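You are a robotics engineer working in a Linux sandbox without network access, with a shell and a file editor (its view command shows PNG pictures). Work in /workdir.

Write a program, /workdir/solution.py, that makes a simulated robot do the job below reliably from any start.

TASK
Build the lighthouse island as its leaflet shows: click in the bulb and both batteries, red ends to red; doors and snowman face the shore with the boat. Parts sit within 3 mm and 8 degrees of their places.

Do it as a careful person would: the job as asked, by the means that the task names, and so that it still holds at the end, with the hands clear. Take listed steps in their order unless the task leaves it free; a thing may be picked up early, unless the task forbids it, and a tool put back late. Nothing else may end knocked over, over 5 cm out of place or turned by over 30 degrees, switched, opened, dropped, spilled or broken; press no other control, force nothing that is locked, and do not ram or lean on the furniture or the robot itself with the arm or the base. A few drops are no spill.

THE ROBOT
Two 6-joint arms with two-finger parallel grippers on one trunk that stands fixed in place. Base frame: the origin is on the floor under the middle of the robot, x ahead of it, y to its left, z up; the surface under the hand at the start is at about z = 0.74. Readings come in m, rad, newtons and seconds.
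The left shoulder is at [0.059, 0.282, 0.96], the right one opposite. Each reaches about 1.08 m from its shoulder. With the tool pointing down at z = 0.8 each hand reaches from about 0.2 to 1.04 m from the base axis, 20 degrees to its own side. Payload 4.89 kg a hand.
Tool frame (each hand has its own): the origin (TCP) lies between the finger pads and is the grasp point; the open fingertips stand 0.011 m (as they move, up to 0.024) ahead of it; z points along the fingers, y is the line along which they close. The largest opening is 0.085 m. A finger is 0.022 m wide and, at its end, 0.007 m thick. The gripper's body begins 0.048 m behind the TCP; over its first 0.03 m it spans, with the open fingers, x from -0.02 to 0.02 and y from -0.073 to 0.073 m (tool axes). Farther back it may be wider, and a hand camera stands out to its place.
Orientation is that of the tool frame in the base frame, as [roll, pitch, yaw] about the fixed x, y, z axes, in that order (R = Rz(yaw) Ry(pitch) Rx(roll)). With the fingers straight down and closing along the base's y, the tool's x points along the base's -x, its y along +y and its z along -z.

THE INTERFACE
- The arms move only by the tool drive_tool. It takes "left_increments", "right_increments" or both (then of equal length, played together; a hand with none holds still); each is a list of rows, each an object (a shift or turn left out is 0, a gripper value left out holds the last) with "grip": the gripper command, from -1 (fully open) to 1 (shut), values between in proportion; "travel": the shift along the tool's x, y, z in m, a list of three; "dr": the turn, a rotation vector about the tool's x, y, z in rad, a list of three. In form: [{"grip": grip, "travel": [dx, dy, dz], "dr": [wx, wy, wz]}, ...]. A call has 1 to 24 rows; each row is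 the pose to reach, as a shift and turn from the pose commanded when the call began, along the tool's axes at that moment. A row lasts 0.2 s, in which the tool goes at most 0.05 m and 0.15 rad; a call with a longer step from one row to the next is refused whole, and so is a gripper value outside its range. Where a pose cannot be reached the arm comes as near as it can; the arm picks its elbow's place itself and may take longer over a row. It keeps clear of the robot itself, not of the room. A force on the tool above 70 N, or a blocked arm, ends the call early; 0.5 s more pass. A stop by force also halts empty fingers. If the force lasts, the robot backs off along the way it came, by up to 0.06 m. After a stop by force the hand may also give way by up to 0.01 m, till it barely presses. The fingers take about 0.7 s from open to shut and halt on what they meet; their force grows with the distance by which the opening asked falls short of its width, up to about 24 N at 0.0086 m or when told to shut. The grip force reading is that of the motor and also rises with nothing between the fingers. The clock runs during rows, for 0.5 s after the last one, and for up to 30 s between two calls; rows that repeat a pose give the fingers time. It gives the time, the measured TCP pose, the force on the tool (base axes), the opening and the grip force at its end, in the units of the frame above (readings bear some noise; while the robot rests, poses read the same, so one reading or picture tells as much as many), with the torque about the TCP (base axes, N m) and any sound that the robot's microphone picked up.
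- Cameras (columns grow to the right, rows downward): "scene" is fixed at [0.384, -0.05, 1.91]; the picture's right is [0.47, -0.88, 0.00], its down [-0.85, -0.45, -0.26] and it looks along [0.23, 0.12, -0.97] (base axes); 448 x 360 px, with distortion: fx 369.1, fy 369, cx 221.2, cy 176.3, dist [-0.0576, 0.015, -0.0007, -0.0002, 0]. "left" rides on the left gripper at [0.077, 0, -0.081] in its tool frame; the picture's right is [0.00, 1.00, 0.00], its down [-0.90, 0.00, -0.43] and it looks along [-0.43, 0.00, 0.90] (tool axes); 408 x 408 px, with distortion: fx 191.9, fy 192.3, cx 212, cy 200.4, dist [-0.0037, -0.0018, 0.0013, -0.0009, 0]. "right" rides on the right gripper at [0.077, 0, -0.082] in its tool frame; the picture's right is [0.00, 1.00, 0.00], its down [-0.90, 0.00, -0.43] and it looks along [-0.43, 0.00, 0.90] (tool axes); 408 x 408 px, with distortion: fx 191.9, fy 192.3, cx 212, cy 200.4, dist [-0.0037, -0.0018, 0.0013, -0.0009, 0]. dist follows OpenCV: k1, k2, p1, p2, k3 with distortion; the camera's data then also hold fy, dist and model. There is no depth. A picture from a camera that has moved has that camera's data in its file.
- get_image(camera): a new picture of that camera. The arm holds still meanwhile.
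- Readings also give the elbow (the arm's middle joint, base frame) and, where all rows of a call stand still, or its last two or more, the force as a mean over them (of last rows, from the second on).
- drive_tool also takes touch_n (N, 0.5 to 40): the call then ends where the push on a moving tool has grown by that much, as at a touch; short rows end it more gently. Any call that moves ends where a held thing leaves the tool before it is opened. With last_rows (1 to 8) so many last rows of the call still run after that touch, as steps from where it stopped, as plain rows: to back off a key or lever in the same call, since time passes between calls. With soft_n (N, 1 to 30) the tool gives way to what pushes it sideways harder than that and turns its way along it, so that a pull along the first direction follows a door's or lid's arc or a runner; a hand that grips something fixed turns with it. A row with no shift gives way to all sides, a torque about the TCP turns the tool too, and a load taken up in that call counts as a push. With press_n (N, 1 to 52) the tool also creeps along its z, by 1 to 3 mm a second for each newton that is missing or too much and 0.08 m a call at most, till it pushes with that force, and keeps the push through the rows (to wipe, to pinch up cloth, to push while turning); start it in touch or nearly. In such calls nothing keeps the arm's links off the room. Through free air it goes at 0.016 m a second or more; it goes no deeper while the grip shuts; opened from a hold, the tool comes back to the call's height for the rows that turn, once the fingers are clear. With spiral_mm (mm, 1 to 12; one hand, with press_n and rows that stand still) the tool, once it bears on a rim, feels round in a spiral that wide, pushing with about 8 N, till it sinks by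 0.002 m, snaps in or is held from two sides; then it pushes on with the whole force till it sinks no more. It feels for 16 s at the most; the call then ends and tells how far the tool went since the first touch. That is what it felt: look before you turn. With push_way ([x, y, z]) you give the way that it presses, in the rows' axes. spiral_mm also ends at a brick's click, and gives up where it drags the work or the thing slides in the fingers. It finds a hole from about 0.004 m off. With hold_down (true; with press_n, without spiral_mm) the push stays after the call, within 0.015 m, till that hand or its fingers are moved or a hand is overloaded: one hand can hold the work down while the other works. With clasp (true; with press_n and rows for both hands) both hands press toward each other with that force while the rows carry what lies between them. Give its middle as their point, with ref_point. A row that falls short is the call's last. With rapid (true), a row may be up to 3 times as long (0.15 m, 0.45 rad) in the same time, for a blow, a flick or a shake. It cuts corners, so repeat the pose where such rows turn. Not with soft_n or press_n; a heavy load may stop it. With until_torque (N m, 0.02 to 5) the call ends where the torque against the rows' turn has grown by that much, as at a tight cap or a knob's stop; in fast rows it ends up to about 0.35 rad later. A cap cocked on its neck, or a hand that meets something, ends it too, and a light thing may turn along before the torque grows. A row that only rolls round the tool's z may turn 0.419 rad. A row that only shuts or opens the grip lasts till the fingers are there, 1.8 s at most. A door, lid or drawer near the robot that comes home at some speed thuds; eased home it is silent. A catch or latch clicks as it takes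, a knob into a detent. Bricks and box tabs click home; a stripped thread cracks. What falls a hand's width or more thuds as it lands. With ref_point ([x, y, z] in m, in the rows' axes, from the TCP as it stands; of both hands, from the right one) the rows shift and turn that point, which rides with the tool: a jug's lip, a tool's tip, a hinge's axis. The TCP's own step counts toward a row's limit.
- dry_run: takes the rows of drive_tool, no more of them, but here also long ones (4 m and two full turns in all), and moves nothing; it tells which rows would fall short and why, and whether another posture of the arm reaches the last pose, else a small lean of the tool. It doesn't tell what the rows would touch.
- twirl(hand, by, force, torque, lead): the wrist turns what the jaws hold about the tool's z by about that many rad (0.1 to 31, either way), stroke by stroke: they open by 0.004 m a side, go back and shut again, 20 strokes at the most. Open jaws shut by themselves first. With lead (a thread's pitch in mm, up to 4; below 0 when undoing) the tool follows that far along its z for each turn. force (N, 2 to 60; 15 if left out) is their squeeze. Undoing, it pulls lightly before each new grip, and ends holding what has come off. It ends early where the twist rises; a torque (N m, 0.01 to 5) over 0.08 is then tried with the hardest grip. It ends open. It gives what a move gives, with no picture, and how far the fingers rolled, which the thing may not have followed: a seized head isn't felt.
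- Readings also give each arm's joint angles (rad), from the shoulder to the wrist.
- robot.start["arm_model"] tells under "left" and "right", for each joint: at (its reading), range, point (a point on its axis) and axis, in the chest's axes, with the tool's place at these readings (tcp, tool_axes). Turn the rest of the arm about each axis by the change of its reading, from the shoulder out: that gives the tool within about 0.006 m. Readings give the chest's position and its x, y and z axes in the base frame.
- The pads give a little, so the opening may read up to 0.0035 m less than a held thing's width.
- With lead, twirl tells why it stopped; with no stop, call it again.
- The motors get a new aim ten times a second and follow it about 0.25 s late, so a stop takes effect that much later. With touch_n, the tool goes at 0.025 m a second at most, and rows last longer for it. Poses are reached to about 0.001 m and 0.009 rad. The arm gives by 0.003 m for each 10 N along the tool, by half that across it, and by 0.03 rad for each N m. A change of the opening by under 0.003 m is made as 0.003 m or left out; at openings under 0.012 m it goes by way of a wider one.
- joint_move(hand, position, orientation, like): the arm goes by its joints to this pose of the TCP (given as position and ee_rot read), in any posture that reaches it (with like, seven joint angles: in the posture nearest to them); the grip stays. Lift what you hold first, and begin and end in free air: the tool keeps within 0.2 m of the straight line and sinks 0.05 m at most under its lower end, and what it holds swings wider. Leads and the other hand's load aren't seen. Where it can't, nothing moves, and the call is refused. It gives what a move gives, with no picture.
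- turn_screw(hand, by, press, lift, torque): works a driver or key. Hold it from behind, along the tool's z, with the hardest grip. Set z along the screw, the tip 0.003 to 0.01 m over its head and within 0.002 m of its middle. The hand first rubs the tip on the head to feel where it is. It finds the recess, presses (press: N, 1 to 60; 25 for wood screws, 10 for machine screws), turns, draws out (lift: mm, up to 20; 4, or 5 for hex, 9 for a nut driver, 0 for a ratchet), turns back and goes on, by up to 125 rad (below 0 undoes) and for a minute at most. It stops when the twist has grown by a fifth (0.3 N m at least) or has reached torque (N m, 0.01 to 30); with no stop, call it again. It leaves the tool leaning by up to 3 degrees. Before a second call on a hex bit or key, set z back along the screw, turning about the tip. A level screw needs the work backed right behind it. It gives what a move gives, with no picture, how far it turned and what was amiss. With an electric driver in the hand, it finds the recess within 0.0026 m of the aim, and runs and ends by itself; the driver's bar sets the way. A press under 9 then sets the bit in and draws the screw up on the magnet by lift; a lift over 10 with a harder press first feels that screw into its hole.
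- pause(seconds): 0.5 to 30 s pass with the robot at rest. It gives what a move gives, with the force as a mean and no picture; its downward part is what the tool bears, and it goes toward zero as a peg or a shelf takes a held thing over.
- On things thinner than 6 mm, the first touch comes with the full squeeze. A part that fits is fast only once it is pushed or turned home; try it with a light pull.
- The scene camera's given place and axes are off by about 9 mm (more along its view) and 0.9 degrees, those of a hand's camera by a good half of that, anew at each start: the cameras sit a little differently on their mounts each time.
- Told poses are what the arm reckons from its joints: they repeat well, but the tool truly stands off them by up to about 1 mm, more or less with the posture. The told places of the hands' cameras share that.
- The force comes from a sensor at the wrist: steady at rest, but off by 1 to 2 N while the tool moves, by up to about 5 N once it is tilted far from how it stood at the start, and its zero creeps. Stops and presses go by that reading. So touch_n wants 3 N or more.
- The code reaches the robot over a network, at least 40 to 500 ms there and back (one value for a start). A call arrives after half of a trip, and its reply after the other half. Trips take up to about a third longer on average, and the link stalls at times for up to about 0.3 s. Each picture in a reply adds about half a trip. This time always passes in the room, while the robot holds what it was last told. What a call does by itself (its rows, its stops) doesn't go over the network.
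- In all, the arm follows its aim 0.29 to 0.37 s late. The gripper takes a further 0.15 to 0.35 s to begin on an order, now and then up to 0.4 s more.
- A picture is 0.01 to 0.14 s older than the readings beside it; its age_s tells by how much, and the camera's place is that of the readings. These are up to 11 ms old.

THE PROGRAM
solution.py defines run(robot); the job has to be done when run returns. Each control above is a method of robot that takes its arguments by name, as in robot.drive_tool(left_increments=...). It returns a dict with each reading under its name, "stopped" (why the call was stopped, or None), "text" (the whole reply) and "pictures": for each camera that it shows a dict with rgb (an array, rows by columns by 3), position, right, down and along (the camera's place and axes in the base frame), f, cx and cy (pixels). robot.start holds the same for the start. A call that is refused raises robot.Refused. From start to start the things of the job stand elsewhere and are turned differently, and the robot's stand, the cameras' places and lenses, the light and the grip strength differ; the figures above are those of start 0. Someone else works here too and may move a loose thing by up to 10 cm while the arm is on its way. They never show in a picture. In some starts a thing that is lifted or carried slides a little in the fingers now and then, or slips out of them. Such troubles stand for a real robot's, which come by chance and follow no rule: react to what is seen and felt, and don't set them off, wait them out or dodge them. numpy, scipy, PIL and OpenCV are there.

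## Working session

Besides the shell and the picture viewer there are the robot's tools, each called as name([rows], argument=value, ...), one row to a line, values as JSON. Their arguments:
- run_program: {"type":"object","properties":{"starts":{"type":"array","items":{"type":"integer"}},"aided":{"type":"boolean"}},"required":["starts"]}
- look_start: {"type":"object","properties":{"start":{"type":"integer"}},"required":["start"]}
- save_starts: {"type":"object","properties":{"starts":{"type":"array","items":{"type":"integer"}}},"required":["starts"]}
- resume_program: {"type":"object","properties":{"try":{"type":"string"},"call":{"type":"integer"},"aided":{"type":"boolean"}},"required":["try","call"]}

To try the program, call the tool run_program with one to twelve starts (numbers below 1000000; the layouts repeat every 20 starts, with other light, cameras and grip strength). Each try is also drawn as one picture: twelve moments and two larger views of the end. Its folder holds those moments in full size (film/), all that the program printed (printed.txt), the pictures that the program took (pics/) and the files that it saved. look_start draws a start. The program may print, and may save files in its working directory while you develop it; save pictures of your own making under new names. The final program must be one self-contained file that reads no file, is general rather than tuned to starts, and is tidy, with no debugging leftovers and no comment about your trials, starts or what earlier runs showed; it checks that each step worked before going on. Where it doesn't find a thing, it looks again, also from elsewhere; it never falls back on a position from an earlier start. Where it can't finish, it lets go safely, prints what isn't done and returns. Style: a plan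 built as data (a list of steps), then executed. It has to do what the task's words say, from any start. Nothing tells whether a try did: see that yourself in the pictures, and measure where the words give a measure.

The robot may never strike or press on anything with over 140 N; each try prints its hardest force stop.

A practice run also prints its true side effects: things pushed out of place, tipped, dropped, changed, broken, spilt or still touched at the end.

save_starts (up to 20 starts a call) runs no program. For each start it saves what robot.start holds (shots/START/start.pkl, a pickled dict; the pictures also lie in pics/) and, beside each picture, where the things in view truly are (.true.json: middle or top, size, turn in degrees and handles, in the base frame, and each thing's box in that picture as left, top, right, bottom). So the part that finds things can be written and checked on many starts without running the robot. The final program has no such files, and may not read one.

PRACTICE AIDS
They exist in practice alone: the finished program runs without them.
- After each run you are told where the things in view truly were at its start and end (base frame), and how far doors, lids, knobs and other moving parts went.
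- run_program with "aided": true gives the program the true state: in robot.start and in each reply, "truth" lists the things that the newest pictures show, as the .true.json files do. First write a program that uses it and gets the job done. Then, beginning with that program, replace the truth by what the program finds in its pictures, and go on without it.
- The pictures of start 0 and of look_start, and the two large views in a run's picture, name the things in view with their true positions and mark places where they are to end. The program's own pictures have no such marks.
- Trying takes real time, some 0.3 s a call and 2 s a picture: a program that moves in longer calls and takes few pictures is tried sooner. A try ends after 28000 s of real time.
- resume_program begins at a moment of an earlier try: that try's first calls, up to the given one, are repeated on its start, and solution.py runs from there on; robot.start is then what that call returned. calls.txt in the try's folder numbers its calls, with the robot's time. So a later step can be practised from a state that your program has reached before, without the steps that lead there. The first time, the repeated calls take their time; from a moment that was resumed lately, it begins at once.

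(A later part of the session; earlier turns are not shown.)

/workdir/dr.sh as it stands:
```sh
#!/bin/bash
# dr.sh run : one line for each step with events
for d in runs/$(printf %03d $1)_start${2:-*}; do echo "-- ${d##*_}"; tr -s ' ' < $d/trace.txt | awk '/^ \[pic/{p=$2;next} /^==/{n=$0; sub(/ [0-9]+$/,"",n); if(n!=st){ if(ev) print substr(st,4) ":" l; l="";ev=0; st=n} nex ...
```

run_program(starts=[1,4,6,8,11])

```text
start 1: the program ran to its end; ended at 2294 s after 930 calls; force stops 0; side effects: none; picture: runs/027_start1/film.png
truly, at the start (base frame, m): island base middle [0.522, 0.067, 0.761], turned 0.0 degrees; widest tower ring middle [0.558, 0.236, 0.756], turned 66.0 degrees; wide tower ring middle [0.738, 0.128, 0.756], turned -121.0 degrees; medium tower ring middle [0.876, 0.251, 0.756], turned 36.0 degrees; narrow tower ring middle [0.698, 0.235, 0.756], turned 157.0 degrees; narrowest tower ring middle [0.788, 0.337, 0.756], turned -3.0 degrees; lighthouse gallery middle [0.532, 0.325, 0.75], turned 7.0 degrees; lantern pane middle [0.614, 0.334, 0.758], turned 180.0 degrees; lantern dome middle [0.777, 0.267, 0.757], turned -85.0 degrees; keeper cottage middle [0.524, -0.387, 0.759], turned 170.0 degrees; cottage roof middle [0.854, -0.376, 0.762], turned 97.0 degrees; palm trunk middle [0.626, -0.165, 0.776], turned 110.0 degrees; palm crown middle [0.457, -0.22, 0.754], turned 125.0 degrees; palm trunk middle [0.492, -0.12, 0.776], turned 96.0 degrees; palm crown middle [0.583, -0.233, 0.754], turned 92.0 degrees; little rowboat middle [0.766, -0.266, 0.753], turned -6.0 degrees
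truly, at the end (base frame, m): island base middle [0.522, 0.067, 0.761], turned 0.0 degrees; widest tower ring middle [0.436, 0.085, 0.78], turned 0.0 degrees; wide tower ring middle [0.436, 0.085, 0.806], turned -155.0 degrees; medium tower ring middle [0.436, 0.084, 0.832], turned 65.0 degrees; narrow tower ring middle [0.437, 0.084, 0.858], turned 142.0 degrees; narrowest tower ring middle [0.437, 0.084, 0.884], turned -33.0 degrees; lighthouse gallery middle [0.437, 0.084, 0.904], turned -23.0 degrees; lantern pane middle [0.436, 0.084, 0.924], turned 149.0 degrees; lantern dome middle [0.436, 0.084, 0.952], turned -67.0 degrees; keeper cottage middle [0.543, 0.094, 0.783], turned 0.0 degrees; cottage roof middle [0.543, 0.094, 0.817], turned 180.0 degrees; palm trunk middle [0.622, 0.029, 0.801], turned 126.0 degrees; palm crown middle [0.627, 0.104, 0.842], turned 154.0 degrees; palm trunk middle [0.628, 0.103, 0.8], turned 126.0 degrees; palm crown middle [0.622, 0.03, 0.843], turned 103.0 degrees; little rowboat middle [0.766, -0.266, 0.753], turned -6.0 degrees
Not done: snowman, boat

start 4: the program ran to its end; ended at 1084 s after 559 calls; force stops 0; side effects: none; picture: runs/027_start4/film.png
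truly, at the start (base frame, m): island base middle [0.624, -0.064, 0.761], turned 16.0 degrees; widest tower ring middle [0.849, 0.262, 0.756], turned 71.0 degrees; wide tower ring middle [0.846, 0.158, 0.756], turned -57.0 degrees; medium tower ring middle [0.967, 0.282, 0.756], turned -15.0 degrees; narrow tower ring middle [0.591, 0.085, 0.756], turned -3.0 degrees; narrowest tower ring middle [0.691, 0.134, 0.756], turned 0.0 degrees; lighthouse gallery middle [0.636, 0.225, 0.75], turned 85.0 degrees; lantern pane middle [0.751, 0.246, 0.758], turned 31.0 degrees; lantern dome middle [0.833, 0.353, 0.757], turned -63.0 degrees; keeper cottage middle [0.534, -0.423, 0.759], turned 53.0 degrees; cottage roof middle [0.873, -0.191, 0.762], turned -105.0 degrees; palm trunk middle [0.664, -0.224, 0.776], turned 25.0 degrees; palm crown middle [0.679, -0.462, 0.754], turned -162.0 degrees; palm trunk middle [0.793, -0.423, 0.776], turned -180.0 degrees; palm crown middle [0.951, -0.381, 0.754], turned 95.0 degrees; little rowboat middle [0.734, -0.343, 0.753], turned -58.0 degrees
truly, at the end (base frame, m): island base middle [0.624, -0.064, 0.761], turned 16.0 degrees; widest tower ring middle [0.537, -0.07, 0.78], turned 16.0 degrees; wide tower ring middle [0.537, -0.071, 0.806], turned -86.0 degrees; lighthouse gallery middle [0.538, -0.071, 0.904], turned 56.0 degrees; lantern dome middle [0.538, -0.071, 0.952], turned -64.0 degrees; keeper cottage middle [0.638, -0.031, 0.783], turned 17.0 degrees; cottage roof middle [0.638, -0.032, 0.817], turned -163.0 degrees; palm trunk middle [0.717, 0.0, 0.8], turned -97.0 degrees; palm crown middle [0.716, -0.001, 0.842], turned -139.0 degrees; palm trunk middle [0.731, -0.073, 0.8], turned -149.0 degrees; palm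 crown middle [0.73, -0.072, 0.842], turned 119.0 degrees; little rowboat middle [0.638, -0.108, 0.777], turned 16.0 degrees; sand snowman middle [0.56, -0.13, 0.79], turned 16.0 degrees; longish driftwood stick middle [0.66, -0.686, 0.748], turned -86.0 degrees
The lighthouse island is built.

start 6: the program ran to its end; ended at 1540 s after 733 calls; force stops 0; side effects: none; picture: runs/027_start6/film.png
truly, at the start (base frame, m): island base middle [0.67, -0.112, 0.761], turned -5.0 degrees; widest tower ring middle [0.659, 0.045, 0.756], turned -24.0 degrees; wide tower ring middle [0.823, 0.085, 0.756], turned -75.0 degrees; medium tower ring middle [1.004, 0.212, 0.756], turned 91.0 degrees; narrow tower ring middle [0.55, 0.071, 0.756], turned -113.0 degrees; narrowest tower ring middle [0.69, 0.209, 0.756], turned -149.0 degrees; lighthouse gallery middle [0.892, 0.272, 0.75], turned -121.0 degrees; lantern pane middle [0.492, 0.146, 0.758], turned 65.0 degrees; lantern dome middle [0.791, 0.236, 0.757], turned -70.0 degrees; keeper cottage middle [0.584, -0.29, 0.759], turned -103.0 degrees; cottage roof middle [0.809, -0.369, 0.762], turned 169.0 degrees; palm trunk middle [0.725, -0.36, 0.776], turned -87.0 degrees; palm crown middle [0.861, -0.509, 0.754], turned -151.0 degrees; palm trunk middle [0.826, -0.236, 0.776], turned -123.0 degrees; palm crown middle [0.997, -0.431, 0.754], turned -134.0 degrees; little rowboat middle [0.947, -0.34, 0.753], turned 147.0 degrees
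truly, at the end (base frame, m): island base middle [0.67, -0.112, 0.761], turned -5.0 degrees; widest tower ring middle [0.587, -0.087, 0.78], turned -6.0 degrees; wide tower ring middle [0.587, -0.086, 0.806], turned -136.0 degrees; medium tower ring middle [0.587, -0.086, 0.832], turned 169.0 degrees; narrow tower ring middle [0.587, -0.087, 0.858], turned -134.0 degrees; narrowest tower ring middle [0.587, -0.087, 0.884], turned -169.0 degrees; lighthouse gallery middle [0.587, -0.087, 0.904], turned -157.0 degrees; lantern pane middle [0.587, -0.087, 0.924], turned 45.0 degrees; lantern dome middle [0.588, -0.086, 0.952], turned 0.0 degrees; keeper cottage middle [0.694, -0.087, 0.783], turned -5.0 degrees; cottage roof middle [0.694, -0.087, 0.817], turned 175.0 degrees; palm trunk middle [0.767, -0.159, 0.8], turned -78.0 degrees; palm crown middle [0.779, -0.087, 0.842], turned -108.0 degrees; palm trunk middle [0.779, -0.086, 0.8], turned -113.0 degrees; palm crown middle [0.766, -0.16, 0.842], turned -108.0 degrees; little rowboat middle [0.667, -0.158, 0.777], turned -6.0 degrees
The lighthouse island is built.

start 8: the program ran to its end; ended at 939 s after 392 calls; force stops 0; side effects: none; picture: runs/027_start8/film.png
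truly, at the start (base frame, m): island base middle [0.575, -0.04, 0.761], turned -90.0 degrees; widest tower ring middle [0.461, 0.192, 0.756], turned -83.0 degrees; wide tower ring middle [0.69, 0.152, 0.756], turned -116.0 degrees; medium tower ring middle [0.887, 0.252, 0.756], turned 6.0 degrees; narrow tower ring middle [0.537, 0.172, 0.756], turned -179.0 degrees; narrowest tower ring middle [0.812, 0.266, 0.756], turned 69.0 degrees; lighthouse gallery middle [0.631, 0.319, 0.75], turned -23.0 degrees; lantern pane middle [0.381, 0.233, 0.758], turned 43.0 degrees; lantern dome middle [0.331, -0.032, 0.757], turned -97.0 degrees; keeper cottage middle [0.377, -0.308, 0.759], turned -97.0 degrees; cottage roof middle [0.39, -0.516, 0.762], turned -19.0 degrees; palm trunk middle [0.451, -0.321, 0.776], turned -85.0 degrees; palm crown middle [0.822, -0.373, 0.754], turned 153.0 degrees; palm trunk middle [0.389, -0.189, 0.776], turned -126.0 degrees; palm crown middle [0.703, -0.364, 0.754], turned -151.0 degrees; little rowboat middle [0.43, -0.042, 0.753], turned 11.0 degrees
truly, at the end (base frame, m): island base middle [0.575, -0.04, 0.761], turned -90.0 degrees; widest tower ring middle [0.461, 0.192, 0.756], turned -83.0 degrees; wide tower ring middle [0.69, 0.152, 0.756], turned -116.0 degrees; medium tower ring middle [0.887, 0.252, 0.756], turned 6.0 degrees; narrow tower ring middle [0.537, 0.172, 0.756], turned -179.0 degrees; narrowest tower ring middle [0.812, 0.266, 0.756], turned 69.0 degrees; lighthouse gallery middle [0.631, 0.319, 0.75], turned -23.0 degrees; lantern pane middle [0.381, 0.233, 0.758], turned 43.0 degrees; lantern dome middle [0.331, -0.032, 0.757], turned -97.0 degrees; keeper cottage middle [0.577, -0.197, 0.785], turned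 -90.0 degrees; cottage roof middle [0.39, -0.516, 0.762], turned -19.0 degrees; palm trunk middle [0.451, -0.321, 0.776], turned -85.0 degrees; palm crown middle [0.822, -0.373, 0.754], turned 153.0 degrees; palm trunk middle [0.389, -0.189, 0.776], turned -126.0 degrees; palm crown middle [0.703, -0.364, 0.754], turned -151.0 degrees; little rowboat middle [0.43, -0.042, 0.753], turned 11.0 degrees
Not done: cottage, roof, widest ring, wide ring, medium ring, narrow ring, narrowest ring, gallery, bulb, pane, dome, back palm trunk, front palm trunk, back palm crown, front palm crown, snowman, boat

start 11: the program ran to its end; ended at 1322 s after 691 calls; force stops 0; side effects: none; picture: runs/027_start11/film.png
truly, at the start (base frame, m): island base middle [0.601, -0.045, 0.761], turned 9.0 degrees; widest tower ring middle [0.74, 0.191, 0.756], turned 3.0 degrees; wide tower ring middle [0.505, 0.229, 0.756], turned 163.0 degrees; medium tower ring middle [0.783, 0.301, 0.756], turned -88.0 degrees; narrow tower ring middle [0.652, 0.195, 0.756], turned -40.0 degrees; narrowest tower ring middle [0.959, 0.246, 0.756], turned 125.0 degrees; lighthouse gallery middle [0.61, 0.343, 0.75], turned -128.0 degrees; lantern pane middle [0.939, 0.386, 0.758], turned -160.0 degrees; lantern dome middle [0.858, 0.119, 0.757], turned 2.0 degrees; keeper cottage middle [0.702, -0.437, 0.759], turned -77.0 degrees; cottage roof middle [0.756, -0.32, 0.762], turned -6.0 degrees; palm trunk middle [0.679, -0.23, 0.776], turned -95.0 degrees; palm crown middle [0.554, -0.276, 0.754], turned -62.0 degrees; palm trunk middle [0.825, -0.48, 0.776], turned -4.0 degrees; palm crown middle [0.93, -0.345, 0.754], turned -3.0 degrees; little rowboat middle [0.828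, -0.168, 0.753], turned 135.0 degrees
truly, at the end (base frame, m): island base middle [0.601, -0.045, 0.761], turned 9.0 degrees; widest tower ring middle [0.514, -0.041, 0.78], turned 9.0 degrees; wide tower ring middle [0.513, -0.041, 0.806], turned 142.0 degrees; medium tower ring middle [0.513, -0.041, 0.832], turned -17.0 degrees; narrow tower ring middle [0.514, -0.041, 0.858], turned -47.0 degrees; narrowest tower ring middle [0.514, -0.041, 0.884], turned -175.0 degrees; lighthouse gallery middle [0.513, -0.041, 0.904], turned -176.0 degrees; lantern pane middle [0.514, -0.041, 0.924], turned 49.0 degrees; lantern dome middle [0.514, -0.041, 0.952], turned -1.0 degrees; keeper cottage middle [0.618, -0.014, 0.783], turned 9.0 degrees; cottage roof middle [0.618, -0.014, 0.817], turned 9.0 degrees; palm trunk middle [0.7, 0.007, 0.8], turned -72.0 degrees; palm crown middle [0.701, 0.006, 0.842], turned -43.0 degrees; palm trunk middle [0.705, -0.067, 0.8], turned -93.0 degrees; palm crown middle [0.704, -0.068, 0.842], turned -95.0 degrees; little rowboat middle [0.609, -0.091, 0.777], turned 9.0 degrees
The lighthouse island is built.
```

```bash
cd /workdir; ./dr.sh 27 "*" 330 22
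```

```text
-- start1
back battery: |r0 0.72 DROP[0.48 0.14 0.74]#53 ST(0d,0.68) |r0 0.68
cottage: |r0 0.66 DROP[0.49 0.04 0.74]#125 ST(4d,0.49) |r0S 0.49 RESTAGE SLID0.38 |r0 0.7 SLID0.47
widest ring: |r0 0.77 DROP[0.41 0.13 0.74]#213 ST(0d,0.68) |r2 0.68 ST(0d,0.51) |r1 0.51 |r0 0.71
wide ring: |r0 0.75 DROP[0.39 0.02 0.74]#281 ST(0d,0.6) |r2 0.6 <wide ring is not as it was seen #296> ST(0d,0.61) |r2 0.61 ST(0d,0.51) |r1 0.51 SLID0.1 |r0 0.76
dome: |r0 0.77 DROP[ 0.61 -0.01 0.74]#449 |r0 0.76
front palm crown: |r0 0.74 DROP[0.49 0. 0.74]#513 |r0S 0.74
snowman: |r0 0.62 DROP[0.45 0.02 0.74]#541 ST(0d,0.16) ST(0d,0.24) ST(0d,0.2) ST(0d,0.12) ST(0d,0.19) ST(0d,0.17) ST(0d,0.25) ST(11d,0.25) ST(0d,0.16) ST(0d,0.17) ST(0d,0.16) ST(0d,0.14) ST(0d,0.21) ST(0d,0.21) ST(0d,0.19) ST(0d,0.2) ST(0d,0.15) ST(0d,0.21) ST(0d,0.19) ST(0d,0.21) ST(0d,0.21) ST(0d,0.2) ST(2d,0.18) ST(0d,0.15) S
-- start11
roof: |r0 0.76 <roof is not as it was seen #109> |r0 0.8 DROP[ 0.6 -0.05 0.74]#116 ST(35d,0.78) |r0S 0.78 RESTAGE |r0 0.81
widest ring: |r0 0.68 DROP[ 0.54 -0.04 0.74]#175 ST(8d,0.67) |r0S 0.67 RESTAGE |r0 0.71
medium ring: |r0 0.67 DROP[ 0.72 -0.1 0.74]#239 ST(0d,0.6) |r1 0.6 RESTAGE ST(0d,0.63) |r1 0.63 <medium ring slipped out of the fingers #278> ST(0d,0.63) |r2 0.63 ST(0d,0.6) |r1 0.6 |r0 0.7
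narrowest ring: |r0 0.64 <narrowest ring slipped out of the fingers #356> ST(0d,0.62) |r0 0.62
gallery: |r0 0.53 <gallery slipped out of the fingers #385> ST(0d,0.48) |r0 0.48
pane: |r0 0.75 DROP[0.72 0.03 0.74]#439 ST(0d,0.66) |r0 0.66
dome: |r0 0.8 DROP[ 0.66 -0.07 0.74]#470 ST(0d,0.62) |r0S 0.62
front palm trunk: |r0 0.64 DROP[ 0.49 -0.12 0.74]#515 ST(0d,0.57) |r1 0.57 ST(0d,0.66) |r0 0.66
front palm crown: |r0 0.7 DROP[ 0.64 -0.11 0.74]#580 ST(4d,0.55) |r1 0.55 |r0 0.71
snowman: |r0 0.61 <snowman is out of place #642> ST(0d,0.5) |r0S 0.5
-- start4
back battery: |r0 0.64 DROP[ 0.59 -0.01 0.74]#53 |r0 0.63
front battery: ST(0d,0.76) |r0 0.76 DROP[0.63 0.01 0.74]#94 ST(0d,0.66) |r0 0.66 RESTAGE ST(0d,0.76) |r0 0.76
roof: |r0 0.84 DROP[ 0.72 -0.12 0.74]#174 |r0 0.87
medium ring: |r0 0.79 DROP[ 0.59 -0. 0.74]#237 |r0 0.75
bulb: |r0 0.79 <bulb is not as it was seen #302> |r0 0.74 DROP[ 0.77 -0.07 0.74]#309 |r0 0.72
dome: |r0 0.85 DROP[ 0.7 -0.08 0.74]#362 |r0S 0.82
back palm trunk: |r0 0.69 DROP[0.73 0.03 0.74]#391 ST(0d,0.55) |r1 0.55 ST(0d,0.7) |r0 0.7
front palm crown: |r0 0.7 DROP[ 0.62 -0.13 0.74]#471 ST(4d,0.51) |r1 0.51 |r0 0.72
-- start6
cottage: |r0 0.63 DROP[ 0.8 -0.06 0.74]#99 ST(18d,0.7) |r0S 0.7 RESTAGE ST(0d,0.67) |r0 0.67
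roof: |r0 0.74 DROP[ 0.63 -0.04 0.74]#156 ST(1d,0.76) |r0 0.76 RESTAGE |r0 0.8
widest ring: ST(0d,0.71) |r0 0.71 DROP[ 0.72 -0.19 0.74]#209 ST(36d,0.77) |r0S 0.77 RESTAGE ST(0d,0.7) |r0 0.7
wide ring: |r0 0.7 DROP[ 0.53 -0.06 0.74]#265 ST(0d,0.62) |r1 0.62 |r0 0.71
medium ring: |r0 0.69 DROP[ 0.81 -0.18 0.74]#315 ST(0d,0.59) |r2 0.59 ST(8d,0.58) |r1 0.58 ST(0d,0.73) |r0 0.73
bulb: |r0 0.66 DROP[ 0.76 -0.2 0.74]#437 |r0 0.74 <bulb is not as it was seen #446> ST(0d,0.64) |r0 0.64 RESTAGE ST(0d,0.67) |r0 0.67
dome: |r0 0.64 DROP[ 0.72 -0.19 0.74]#517 ST(0d,0.48) |r1 0.48 |r0 0.78
back palm trunk: |r0 0.69 s s s
front palm trunk: |r0 0.66 s SLID0.06 s
front palm crown: |r0 0.58 DROP[ 0.63 -0.18 0.74]#611 ST(34d,0.6) |r0 0.6 RESTAGE ST(0d,0.66) |r0 0.66
boat: ST(0d,0.46) |r0 0.46 RESTAGE ST(0d,0.51) |r0 0.51
-- start8
back battery: |r0 0.63 DROP[0.55 0.09 0.74]#53 ST(0d,0.55) |r0S 0.55
cottage: |r0 0.65 DROP[ 0.53 -0.18 0.74]#122 ST(90d,0.63) |r0S 0.63 RESTAGE <fingers met something beside the cottage #145> ST(89d,0.63) |r0S 0.63 RESTAGE <fingers met something beside the cottage #161> ST(86d,0.29) ST(90d,0.63) |r0S 0.63 RESTAGE <fingers met something beside the cottage #191> ST(89d,0.64) |r0S 0.64 RESTAGE <fin
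```

```bash
cd /workdir && ls && wc -l src/*.py && cat src/a_geom.py src/b_parts.py
```

```text
P_base.pkl
P_base2.pkl
__pycache__
an1.py
an2.py
ba.py
build.sh
c1.log
c2.log
col.py
core.py
cr.py
dev.py
dev_main.py
devlog.py
dr.sh
drops.txt
e1.py
e2.py
e3.py
e4.py
e5.py
e6.py
e7.py
e8.py
ed.py
ev.sh
final.py
final_v1.py
final_v2.py
full.py
geo.py
held.py
holds_16_0.pkl
holds_16_4.pkl
lib.py
m2.py
m3.py
m4.py
m5.py
m_base.py
m_parts.py
meas.py
mkfinal.sh
mode.txt
mont.py
pics
rect.py
replay.py
runs
seg.sh
sh.py
shots
solution.py
src
src_v1
src_v2
src_v3
start0
t1.py
t10.py
t11.py
t2.py
t20.py
t21.py
t22.pkl
t22.py
t23.py
t24.py
t25.py
t26.py
t27.py
t28.py
t29.py
t3.py
t30.py
t31.py
t32.py
t33.py
t34.py
t35.py
t36.py
t37.py
t38.py
t39.py
t4.py
t40.py
t41.py
t42.py
t43.py
t44.py
t45.py
t46.py
t47.py
t48.py
t49.py
t5.py
t50.py
t51.py
t52.py
t53.py
t54.py
t6.py
t7.py
t8.py
t9.py
tb.sh
tr.py
tt.sh
v
vb.py
   204 src/a_geom.py
   270 src/b_parts.py
   265 src/c_view.py
   289 src/d_find.py
   324 src/e_arm.py
   194 src/f_bench.py
   636 src/g_job.py
  2182 total
"""Builds the lighthouse island in the order of its leaflet.

The hand cameras are calibrated on the island, the parts are found by matching
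their shapes, and each is fetched, measured in the hand, set in by touch and
checked in a picture. Shapes are given in millimetres, poses in metres.
"""
from collections import Counter, namedtuple
from dataclasses import dataclass, replace
from functools import cached_property, lru_cache
from itertools import islice, product

import cv2
import numpy as np
from scipy.optimize import least_squares
from scipy.spatial.transform import Rotation

MM = 1e-3
DEG = np.pi / 180
DEGREES = np.arange(360) * DEG
UP = np.array([0.0, 0.0, 1.0])
TABLE = 0.74
SAND = TABLE + 0.024
WORK_HALF_WIDTH = 0.58
TRACE = []  # dev
def trace(*a): TRACE.append(' '.join(np.array2string(np.asarray(x, float), precision=2, suppress_small=True) if isinstance(x, (np.ndarray, float, np.floating)) else str(x) for x in a))  # dev


# ---------------------------------------------------------------- poses

def unit(v):
    v = np.asarray(v, float)
    return v / np.maximum(np.linalg.norm(v, axis=-1, keepdims=True), 1e-12)


def wrap(angle):
    return (angle + np.pi) % (2 * np.pi) - np.pi


def frame(place=(0, 0, 0), axes=None, yaw=0.0):
    pose = np.eye(4)
    pose[:3, 3] = place
    c, s = np.cos(yaw), np.sin(yaw)
    pose[:3, :3] = [[c, -s, 0], [s, c, 0], [0, 0, 1]] if axes is None else axes
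    return pose


def twist(x):
    """The pose for a shift and a rotation vector."""
    return frame(x[:3], cv2.Rodrigues(np.array(x[3:6], float))[0])


def untwist(pose):
    return np.r_[pose[:3, 3], Rotation.from_matrix(pose[:3, :3]).as_rotvec()]


def inverse(pose):
    return frame(-pose[:3, :3].T @ pose[:3, 3], pose[:3, :3].T)


def apply(pose, points):
    return np.asarray(points, float) @ pose[:3, :3].T + pose[:3, 3]


def shifted(pose, by):
    return frame(pose[:3, 3] + by, pose[:3, :3])


def yaw_of(pose):
    return np.arctan2(-pose[0, 1], pose[1, 1])


def angle_between(a, b):
    return np.arccos(np.clip(unit(a) @ unit(b), -1, 1))


def gap(a, b):
    return np.linalg.norm(a[:3, 3] - b[:3, 3])


# ---------------------------------------------------------------- shapes

def skin(loops, colours):
    """A surface over anticlockwise loops of points, with a colour for each band."""
    n = len(loops[0])
    i = np.arange(n)
    j = (i + 1) % n
    if isinstance(colours, str):
        colours = [colours] * (len(loops) - 1)
    faces = [np.r_[np.c_[i, j, j + n], np.c_[i, j + n, i + n]] + k * n for k in range(len(loops) - 1)]
    return np.concatenate(loops), np.concatenate(faces), np.repeat(colours, 2 * n)


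def loft(outlines, colours):
    return skin([np.c_[xy, np.full(len(xy), z)] for xy, z in outlines], colours)


def lathe(profile, colours, n=32, at=(0, 0)):
    a = np.arange(n) * 2 * np.pi / n
    circle = np.c_[np.cos(a), np.sin(a)] * (1 + (np.pi / n) ** 2 / 3)
    return loft([(at + r * circle, z) for r, z in profile], colours)


def disc(r, z0, z1, colour, at=(0, 0), n=16):
    return lathe([(0, z0), (r, z0), (r, z1), (0, z1)], colour, n, at)


def prism(outline, z0, z1, colour):
    xy = np.array(outline, float)
    a, b = xy[1] - xy[0], xy[2] - xy[1]
    xy = xy if a[0] * b[1] > a[1] * b[0] else xy[::-1]
    middle = np.tile(xy.mean(0), (len(xy), 1))
    return loft([(middle, z0), (xy, z0), (xy, z1), (middle, z1)], colour)


def rectangle(x0, x1, y0, y1):
    return np.array([(x0, y0), (x1, y0), (x1, y1), (x0, y1)], float)


def box(x0, x1, y0, y1, z0, z1, colour):
    return prism(rectangle(x0, x1, y0, y1), z0, z1, colour)


def moved(piece, pose):
    return (apply(pose, piece[0]),) + piece[1:]


Z_TO_X = frame(axes=[[0, 0, 1], [1, 0, 0], [0, 1, 0]])


class Mesh:
    """Coloured triangles. A clear thing shows by its hoops instead: radius, height, bright (1) or dark (-1)."""

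    def __init__(self, pieces, hoops=()):
        around = np.arange(36) * 10 * DEG
        self.hoops = np.array([(r * MM * np.cos(a), r * MM * np.sin(a), z * MM, shade)
                               for r, z, shade in hoops for a in around]).reshape(-1, 4)
        self.points = np.concatenate([p[0] for p in pieces]) * MM
        starts = np.cumsum([0] + [len(p[0]) for p in pieces])
        owner = np.repeat(np.arange(len(pieces)), np.diff(starts))
        _, first, same = np.unique(np.c_[np.round(self.points * 1e6) + 0.0, owner], axis=0,
                                   return_index=True, return_inverse=True)
        faces = first[same.ravel()][np.concatenate([p[1] + s for p, s in zip(pieces, starts)])]
        a, b, c = self.points[faces.T]
        normals = np.cross(b - a, c - a)
        real = np.linalg.norm(normals, axis=1) > 1e-12
        self.faces, self.normals = faces[real], unit(normals[real])
        self.colours = np.concatenate([p[2] for p in pieces])[real]
        self.opaque = self.colours != "glass"
        sides = {}
        for k, face in enumerate(self.faces.tolist()):
            for ends in zip(face, face[1:] + face[:1]):
                sides.setdefault((min(ends), max(ends)), []).append(k)
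        self.edges = np.array(list(sides))
        self.sides = np.array([(s[0], s[-1]) for s in sides.values()])
        p, q = self.sides.T
        self.sharp = ((self.normals[p] * self.normals[q]).sum(1) < 0.8) | (self.colours[p] != self.colours[q])
        self.sharp |= p == q
        self.middle = (self.points.min(0) + self.points.max(0)) / 2
        self.radius = np.linalg.norm(self.points - self.middle, axis=1).max()

    @cached_property
    def cloud(self):
        """Points along all edges, thinned to one in 5 mm."""
        a, b = self.points[self.edges.T]
        points = np.concatenate([self.points] + [a + share * (b - a) for share in np.linspace(0, 1, 16)[1:-1]])
        return points[np.unique(np.floor(points / (5 * MM)), axis=0, return_index=True)[1]]

    @cached_property
    def coat(self):
        """Points all over the faces, less than 2 mm apart."""
        def shares(a, b):
            return np.linspace(0, 1, 2 + int(np.linalg.norm(b - a) / (1.4 * MM)))[:, None]

        points = []
        for corners in self.points[self.faces]:
            lengths = np.linalg.norm(np.roll(corners, 1, 0) - np.roll(corners, 2, 0), axis=1)
            a, b, c = corners[np.argsort(lengths)]
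            points.append((a + shares(a, b)[:, None] * (b + shares(b, c) * (c - b) - a)).reshape(-1, 3))
        return np.concatenate(points)

    def facing(self, eye):
        """Which faces the eye has the front of; glass is looked through."""
        return (((eye - self.points[self.faces[:, 0]]) * self.normals).sum(1) > 0) & self.opaque

    def cast(self, eye, rays):
        """How far each unit ray from the eye goes till it meets a face, and which."""
        front = np.flatnonzero(self.facing(eye))
        if not len(front):
            return np.full(len(rays), np.inf), np.zeros(len(rays), int)
        a, b, c = self.points[self.faces[front].T] - eye
        ab, bc, ca = (rays @ np.cross(p, q).T for p, q in ((a, b), (b, c), (c, a)))
        volume = (np.cross(a, b) * c).sum(1)
        depth = np.where((ab <= 0) & (bc <= 0) & (ca <= 0), volume / np.minimum(ab + bc + ca, -1e-15), np.inf)
        return depth.min(1), front[depth.argmin(1)]

    def hides(self, pose, eye, points):
        ways, eye = (points - eye) @ pose[:3, :3], apply(inverse(pose), eye)
        hidden = unit(ways) @ (self.middle - eye) > np.sqrt(max(((self.middle - eye) ** 2).sum() - self.radius ** 2, 0))
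        if hidden.any():
            ways = ways[hidden]
            hidden[hidden] = self.cast(eye, unit(ways))[0] < np.linalg.norm(ways, axis=1) - 0.6 * MM
        return hidden


# ---------------------------------------------------------------- the kit

def octagon(x, y, cut):
    half = np.array([(x - cut, -y), (x, cut - y), (x, y - cut), (x - cut, y)])
    return np.r_[half, -half]


def slab(x, y, cut, z0, z1, r, colour):
    """An octagonal slab whose top edge is rounded."""
    bends = [(r - r * np.cos(a), z1 - r + r * np.sin(a)) for a in np.arange(4) * 30 * DEG]
    outlines = [(octagon(x - k, y - k, cut - 0.586 * k), z) for k, z in [(0, z0), *bends]]
    return loft(outlines + [(np.zeros((8, 2)), z1)], colour)


def island_mesh():
    pieces = [slab(139.4, 74.3, 27.4, 0.3, 12.5, 9, "blue"), slab(132.9, 69, 28, 12.5, 23.6, 5.2, "sand"),
              disc(23.35, 24, 29.3, "white", (-85, 18), 32), box(-13.3, 57.3, 1.75, 54.25, 24, 29.9, "dark")]
    for y in (13.5, 42.5):
        pieces += [box(48.2, 51.1, y - 4.7, y + 4.7, 30, 40.9, "red"),
                   box(-7, -4.2, y - 4.7, y + 4.7, 30, 40.9, "white")]
        pieces += [box(13.2, 30.8, y + s * 7.5, y + s * 10.4, 30, 37.1, "dark") for s in (1, -1)]
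    pieces += [disc(3.95, 24, 31.4, "sand", at) for at in ((106, 36), (100, -38), (-80, -46))]
    pieces += [box(x - 3.75, x + 3.75, -46 + s * 10.65, -46 + s * 14.35, 24, 29.2, "brown")
               for x in (4, -16) for s in (1, -1)]
    return Mesh(pieces + [box(-32.9, -29.1, -50.75, -41.25, 24, 29.2, "brown")])


def ring_mesh(r, colour):
    return Mesh([lathe([(0, 7.5), (r - 5, 7.5), (r - 5, 0), (r, 0), (r - 2.3, 26), (r - 7.7, 26), (r - 7.7, 31.8),
                        (r - 8.9, 33), (0, 33)], colour)])


def battery_mesh():
    body = lathe([(0, -24.7), (6.8, -24.7), (6.8, 10.9), (6.8, 24.5), (0, 24.5)], ["blue", "blue", "red", "red"], 20)
    return Mesh([moved(body, Z_TO_X)])


def cottage_mesh():
    outer, inner = rectangle(-39, 39, -30, 30), rectangle(-36, 36, -27, 27)
    return Mesh([loft([(inner, 0), (outer, 0), (outer, 37.6), (inner, 37.6), (inner, 0)], "mint")])


def roof_mesh():
    return Mesh([box(-35.3, 35.3, -26.4, 26.4, 0, 7.5, "white"),
                 moved(prism([(-34.2, 7.5), (34.2, 7.5), (0, 26.5)], -43, 43, "red"), Z_TO_X),
                 box(-7.9, 7.9, -7.9, 7.9, 22, 43.3, "white")])


def gallery_mesh():
    return Mesh([lathe([(0, 7.5), (13, 7.5), (13, 0), (18, 0), (26.9, 8), (26.9, 12), (20.6, 12), (20.6, 16.6),
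                        (17.4, 16.6), (17.4, 12), (0, 12)], "dark"),
                 lathe([(0, 12), (3.4, 12), (3.4, 18.8), (2.4, 19.8), (0, 19.8)], "yellow", 12),
                 lathe([(25.1, 19.7), (26.5, 19.7), (26.5, 21.1), (25.1, 21.1), (25.1, 19.7)], "glass")])


def bulb_mesh():
    return Mesh([lathe([(0, 0), (6.4, 0), (6.4, 11.2), (5.7, 11.21), (7.2, 15.2), (6.1, 21.1), (2, 25.2), (0, 25.2)],
                       ["green"] * 3 + ["yellow"] * 4, 20)])


def pane_mesh():
    return Mesh([lathe([(14.3, 0), (17, 0), (17, 36), (14.3, 36), (14.3, 0)], "glass")],
                [(16.1, 0.4, 1), (16, 7, -1), (16, 27.2, -1), (15.6, 36.1, 1)])


def dome_mesh():
    return Mesh([lathe([(0, 0), (13.3, 0), (13.3, 6.7), (19.9, 6.7), (19.9, 9.7), (14.2, 16), (5.9, 20.5),
                        (5.9, 29.2), (3, 34), (0, 34)], "red")])


def trunk_mesh():
    return Mesh([lathe([(0, 0), (12, 0), (6.7, 14), (6.1, 63.8), (4, 63.8), (4, 71.6), (3, 72.6), (0, 72.6)],
                       "brown", 20)])


def crown_mesh():
    stations = ((7.5, 2.6, 12.2), (11.9, 5.1, 14.9), (21.2, 5.4, 11.3), (28.7, 0.5, 1.3))
    leaf = skin([np.array([(r, -w, z - 0.6), (r, w, z - 0.6), (r, w, z), (r, -w, z)]) for r, w, z in stations],
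                "green")
    stem = lathe([(0, 0), (8.1, 0), (8.1, 10.6), (6.7, 11.6), (6.6, 25.6), (2.8, 28.8), (0, 28.8)], "green", 16)
    return Mesh([moved(leaf, frame(yaw=k * 2 * np.pi / 7)) for k in range(7)] + [stem])


def snowman_mesh():
    return Mesh([lathe([(0, 0), (12, 0), (14, 6.7), (12.1, 14.8), (6.9, 18.9), (9.7, 23.3), (9.5, 27.1), (8.6, 30.4),
                        (5.7, 34.1), (6.8, 36.7), (6.8, 41.1), (6.9, 43.7), (5.9, 43.7), (1.2, 51.5), (1.8, 53),
                        (0, 54.6)], ["sand"] * 10 + ["white", "white", "red", "white", "white"], 20)])


def boat_mesh():
    def deck(k):
        return np.array([(k - 30, k - 11.9), (9.1 - 0.3 * k, k - 13.9), (31.3 - 2 * k, 0),
                         (9.1 - 0.3 * k, 13.9 - k), (k - 30, 11.9 - k)])
    keel = np.array([(-26.3, -8.7), (8.3, -8.7), (20.5, 0), (8.3, 8.7), (-26.3, 8.7)])
    hull = loft([(0 * keel, 0), (keel, 0), (deck(0.5), 13.9), (deck(0), 15.4), (deck(1.4), 15.4), (0 * keel, 15.4)],
                ["navy", "navy", "white", "white", "navy"])
    return Mesh([hull, box(-3.8, 7.9, -4.9, 4.9, 15.4, 21.5, "green"), box(-21, -7.1, -6.6, 6.6, 15.4, 25.3, "red")])


@dataclass(frozen=True)
class Grip:
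    """Fingers across `width` with their ends at `tips` or `past` beyond, no corner of them under `floor`.

    They may close by `give` further. Only a final grip serves to set the part in; the others to put it down better."""
    width: float
    tips: tuple
    floor: float
    yaws: tuple = tuple(range(0, 360, 15))
    leans: tuple = (0, 10, -10, 20, -20, 30, -30)
    final: bool = True
    past: float = 0
    give: float = 4


@dataclass(frozen=True, eq=False)
class Rest:
    """A way to lie on the table: the grips there, the part's pose over its spot, and its symmetry seen from above.

    A part that has fallen over is let go in one of the `onward` poses, which are more upright, the best first.
    Sightings are weighed by `credit`: less for an unusual rest, more for one that shows faintly."""
    grips: tuple
    pose: np.ndarray
    turns: int
    onward: tuple = ()
    credit: float = 1

    @property
    def finals(self):
        return [grip for grip in self.grips if grip.final]


@dataclass(frozen=True)
class Front:
    """Marks on a part's -y side (radius, height, bearing, angle to the plain wall beside) and their contrast.

    They count as found when they show with the share `sure` of that contrast."""
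    marks: tuple
    tone: int
    contrast: float
    sure: float


@dataclass(frozen=True, eq=False)
class Kind:
    """A sort of part, its usual rest first. Its shape is the same after 1 / `symmetry` of a turn, or any turn for 0."""
    name: str
    mesh: Mesh
    colour: str
    symmetry: int
    rests: tuple
    front: Front = None

    @property
    def upright(self):
        return next(rest for rest in self.rests if rest.pose[2, 2] > 0.99)

    @property
    def alike(self):
        """After which whole degrees of turn its shape is the same."""
        return np.arange(360) % (360 // (self.symmetry or 360)) == 0


def tilted(mesh, tilt, spin):
    """The pose over its spot of a part that is turned by `spin` and has its top tilted toward +x."""
    pose = twist((0, 0, 0, 0, tilt * DEG, 0)) @ frame(yaw=spin * DEG)
    x, _, z = apply(pose, mesh.points).T
    return shifted(pose, (-(x.min() + x.max()) / 2, 0, -z.min()))


def by_the_ends(length, give=4):
    """Grips on the ends of a lying part, off its middle so that it may lie against something."""
    return [Grip(length, (0, y, 2), 1.5, CROSSWISE, final=False, give=give) for y in (6, -6)]


def fallen_rest(mesh, tilt, onward, width, height, spin=0, credit=0.8, give=4):
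    """A fallen part is taken across `width`, at `height` from its foot, and turned about the closing line.

    Where that cannot be done, it is first moved by its other sides."""
    pose = tilted(mesh, tilt, spin)
    grips = (Grip(width, tuple(apply(pose, height * MM * UP) / MM), 1.2, ENDWISE,
                  (0, 15, -15, 30, -30, 40, -42, -52, -60), False, 6, give),
             *by_the_ends(np.ptp(apply(pose, mesh.points)[:, 0]) / MM, give=8))
    onward = tuple(shifted(tilted(mesh, lesser, spin), 4 * MM * UP) for lesser in onward)
    return Rest(grips, pose, int(tilt < 180), onward, credit)


def with_far(*grips):
    """The grips, and each once more with the leans that fetch a part from the end of the arm's reach."""
    return *grips, *(replace(grip, leans=(30, -30, 42, -42), final=False) for grip in grips)


def standing(name, mesh, colour, symmetry, *grips, front=None, falls=()):
    rests = Rest(with_far(*grips), np.eye(4), symmetry), *(fallen_rest(mesh, *fall) for fall in falls)
    return Kind(name, mesh, colour, symmetry, rests, front)


def ring(name, r, colour, front=None):
    tilts = [(95, (0, 15, 30)), (180, (95, 85))] + [(132, (30, 95))] * (r < 21)
    return standing(name, ring_mesh(r, colour), colour, 0, Grip(2 * r - 1.8, (0, 0, 8), 3), front=front,
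                    falls=[(*tilt, 2 * r - 1.8, 14) for tilt in tilts])


ENDWISE, CROSSWISE = (0, 180), (90, 270)
LEAFLET = Mesh([loft([(rectangle(x, x + 3, -214, 214), 5 + 1.555 * x) for x in (0, 172)], "white")])
ISLAND = standing("island", island_mesh(), "sand", 1)
BATTERY = Kind("battery", battery_mesh(), "red", 1, (
    Rest(with_far(Grip(13.7, (0, 0, 3.5), 1.5, ENDWISE), *by_the_ends(49.2)), frame((0, 0, 6.85 * MM)), 1),))
COTTAGE = standing("cottage", cottage_mesh(), "mint", 2, Grip(60, (0, 0, 20), 10, ENDWISE),
                   Grip(78, (0, 0, 20), 10, CROSSWISE, final=False),
                   front=Front(((30.3, 8, 0, 24), (30.3, 14, 0, 24), (30.3, 25, 0, 24)), 1, 0.7, 0.5))
ROOF = standing("roof", roof_mesh(), "red", 2, Grip(15.8, (0, 0, 26), 23.5, ENDWISE),
                Grip(15.8, (0, 0, 28.5), 24, CROSSWISE))
WIDEST = ring("widest ring", 29, "red",
              Front(tuple((29.3, z, bearing, 22) for z in (8, 14) for bearing in (-6, 0, 6)), 1, -0.6, 0.55))
WIDE = ring("wide ring", 26.8, "white")
MEDIUM = ring("medium ring", 24.6, "red")
NARROW = ring("narrow ring", 22.4, "white")
NARROWEST = ring("narrowest ring", 20.2, "red")
GALLERY = standing("gallery", gallery_mesh(), "dark", 0, Grip(53.6, (0, 0, 4), 2), falls=[(180, (55, 70), 53.6, 10)])
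BULB = Kind("bulb", bulb_mesh(), "yellow", 0, (
    Rest((Grip(14, (7.6, 0, 1.1), 1.1, (180,), (0, 5)), Grip(14, (5, 0, 3.3), 1, (180,), (12,)),
          *with_far(Grip(14, (2.6, 0, 1.5), 1.2, ENDWISE, (0, 10, -10), False), *by_the_ends(25.2))),
         frame((-12.6 * MM, 0, 7 * MM)) @ Z_TO_X, 1),
    Rest((Grip(14, (0, 0, 10), 9.5, leans=(0,)),), np.eye(4), 0, credit=0.8)))
PANE = standing("pane", pane_mesh(), "glass", 0, Grip(33, (0, 0, 15), 12), falls=[(90, (0, 12), 33, 22)])
DOME = standing("dome", dome_mesh(), "red", 0, Grip(11.5, (0, 0, 21.5), 18.5), falls=[(124, (15, 30), 39.5, 9)])
TRUNK = standing("palm trunk", trunk_mesh(), "brown", 0, Grip(13, (0, 0, 42), 30), falls=[(95, (0, 8), 13, 42)])
CROWN = standing("palm crown", crown_mesh(), "green", 7, Grip(14, (0, 0, 17), 16),
                 falls=[(136, (25, 40), 55, 4, 180 / 7, 0.8, 14)])
SNOWMAN = standing("snowman", snowman_mesh(), "sand", 0, Grip(18.4, (0, 0, 21), 17.5),
                   falls=[(100, (0, 10), 18.4, 29)],
                   front=Front(((13.2, 11.5, 0, 15), (9.9, 25.3, 0, 20), (6.9, 38.3, 22, 26), (6.9, 38.3, -22, 26)),
                               0, -0.3, 0.75))
BOAT = standing("boat", boat_mesh(), "red", 1, Grip(25.2, (-9, 0, 6.5), 6, ENDWISE),
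                Grip(59, (0, 0, 8), 3, CROSSWISE, final=False),
                falls=[(*tilt, 60, 12, spin, 1.1) for tilt in ((72, (0, 15)), (120, (15, 72))) for spin in (90, -90)]
                + [(166, (60, 75), 26, 14, 0, 1.1)])


# ---------------------------------------------------------------- the hand

LENS = twist([0.077, 0, -0.0812, 0, -0.4446, 0]) @ frame(yaw=90 * DEG)
OPEN = 0.0853


def tip_length(opening):
    """How far the fingertips stand ahead of the TCP; they swing on links."""
    return np.sqrt(0.0575 ** 2 - (opening / 2 - 0.0057) ** 2) - 0.033


@lru_cache(maxsize=None)
def gripper_mesh(opening_mm):
    """The gripper as it hides things from its camera, with a small margin."""
    h, t = opening_mm / 2, tip_length(opening_mm * MM) / MM
    links = ((11.5, [(h - 0.6, t + 0.5), (h - 0.6, t - 38), (h + 8.5, t - 38), (h + 8.5, t + 0.5)]),
             (8, [(h + 7, t - 2), (h + 7, t - 38), (h + 16, t - 38), (h + 14.5, t - 12)]),
             (14, [(h + 1, t - 37), (h + 1, t - 50), (h + 26, t - 58), (h + 32, t - 47), (h + 15, t - 35)]),
             (19.5, [(h + 1, t - 43), (5, -75), (21, -84), (h + 15, t - 46)]),
             (12, [(h + 17, t - 52), (53, -82), (70, -78), (h + 33, t - 49)]))
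    fingers = [moved(prism(np.array(outline) * (s, 1), -half, half, "dark"), Z_TO_X)
               for half, outline in links for s in (1, -1)]
    return Mesh(fingers + [box(-16, 16, -22, 22, -75, -48, "dark"), box(-30, 30, -45, 45, -75, -62, "dark")])


@lru_cache(maxsize=None)
def hand_cloud(opening_mm):
    """Points all over the gripper, its camera and its stem, in the tool frame."""
    rest = Mesh([disc(39, -200, -66, "dark", n=10), disc(56, -110, -82, "dark", n=12),
                 box(60, 102, -16, 16, -116, -72, "dark"), box(35, 85, -10, 10, -135, -95, "dark")])
    return np.r_[gripper_mesh(opening_mm).cloud, rest.cloud]
```

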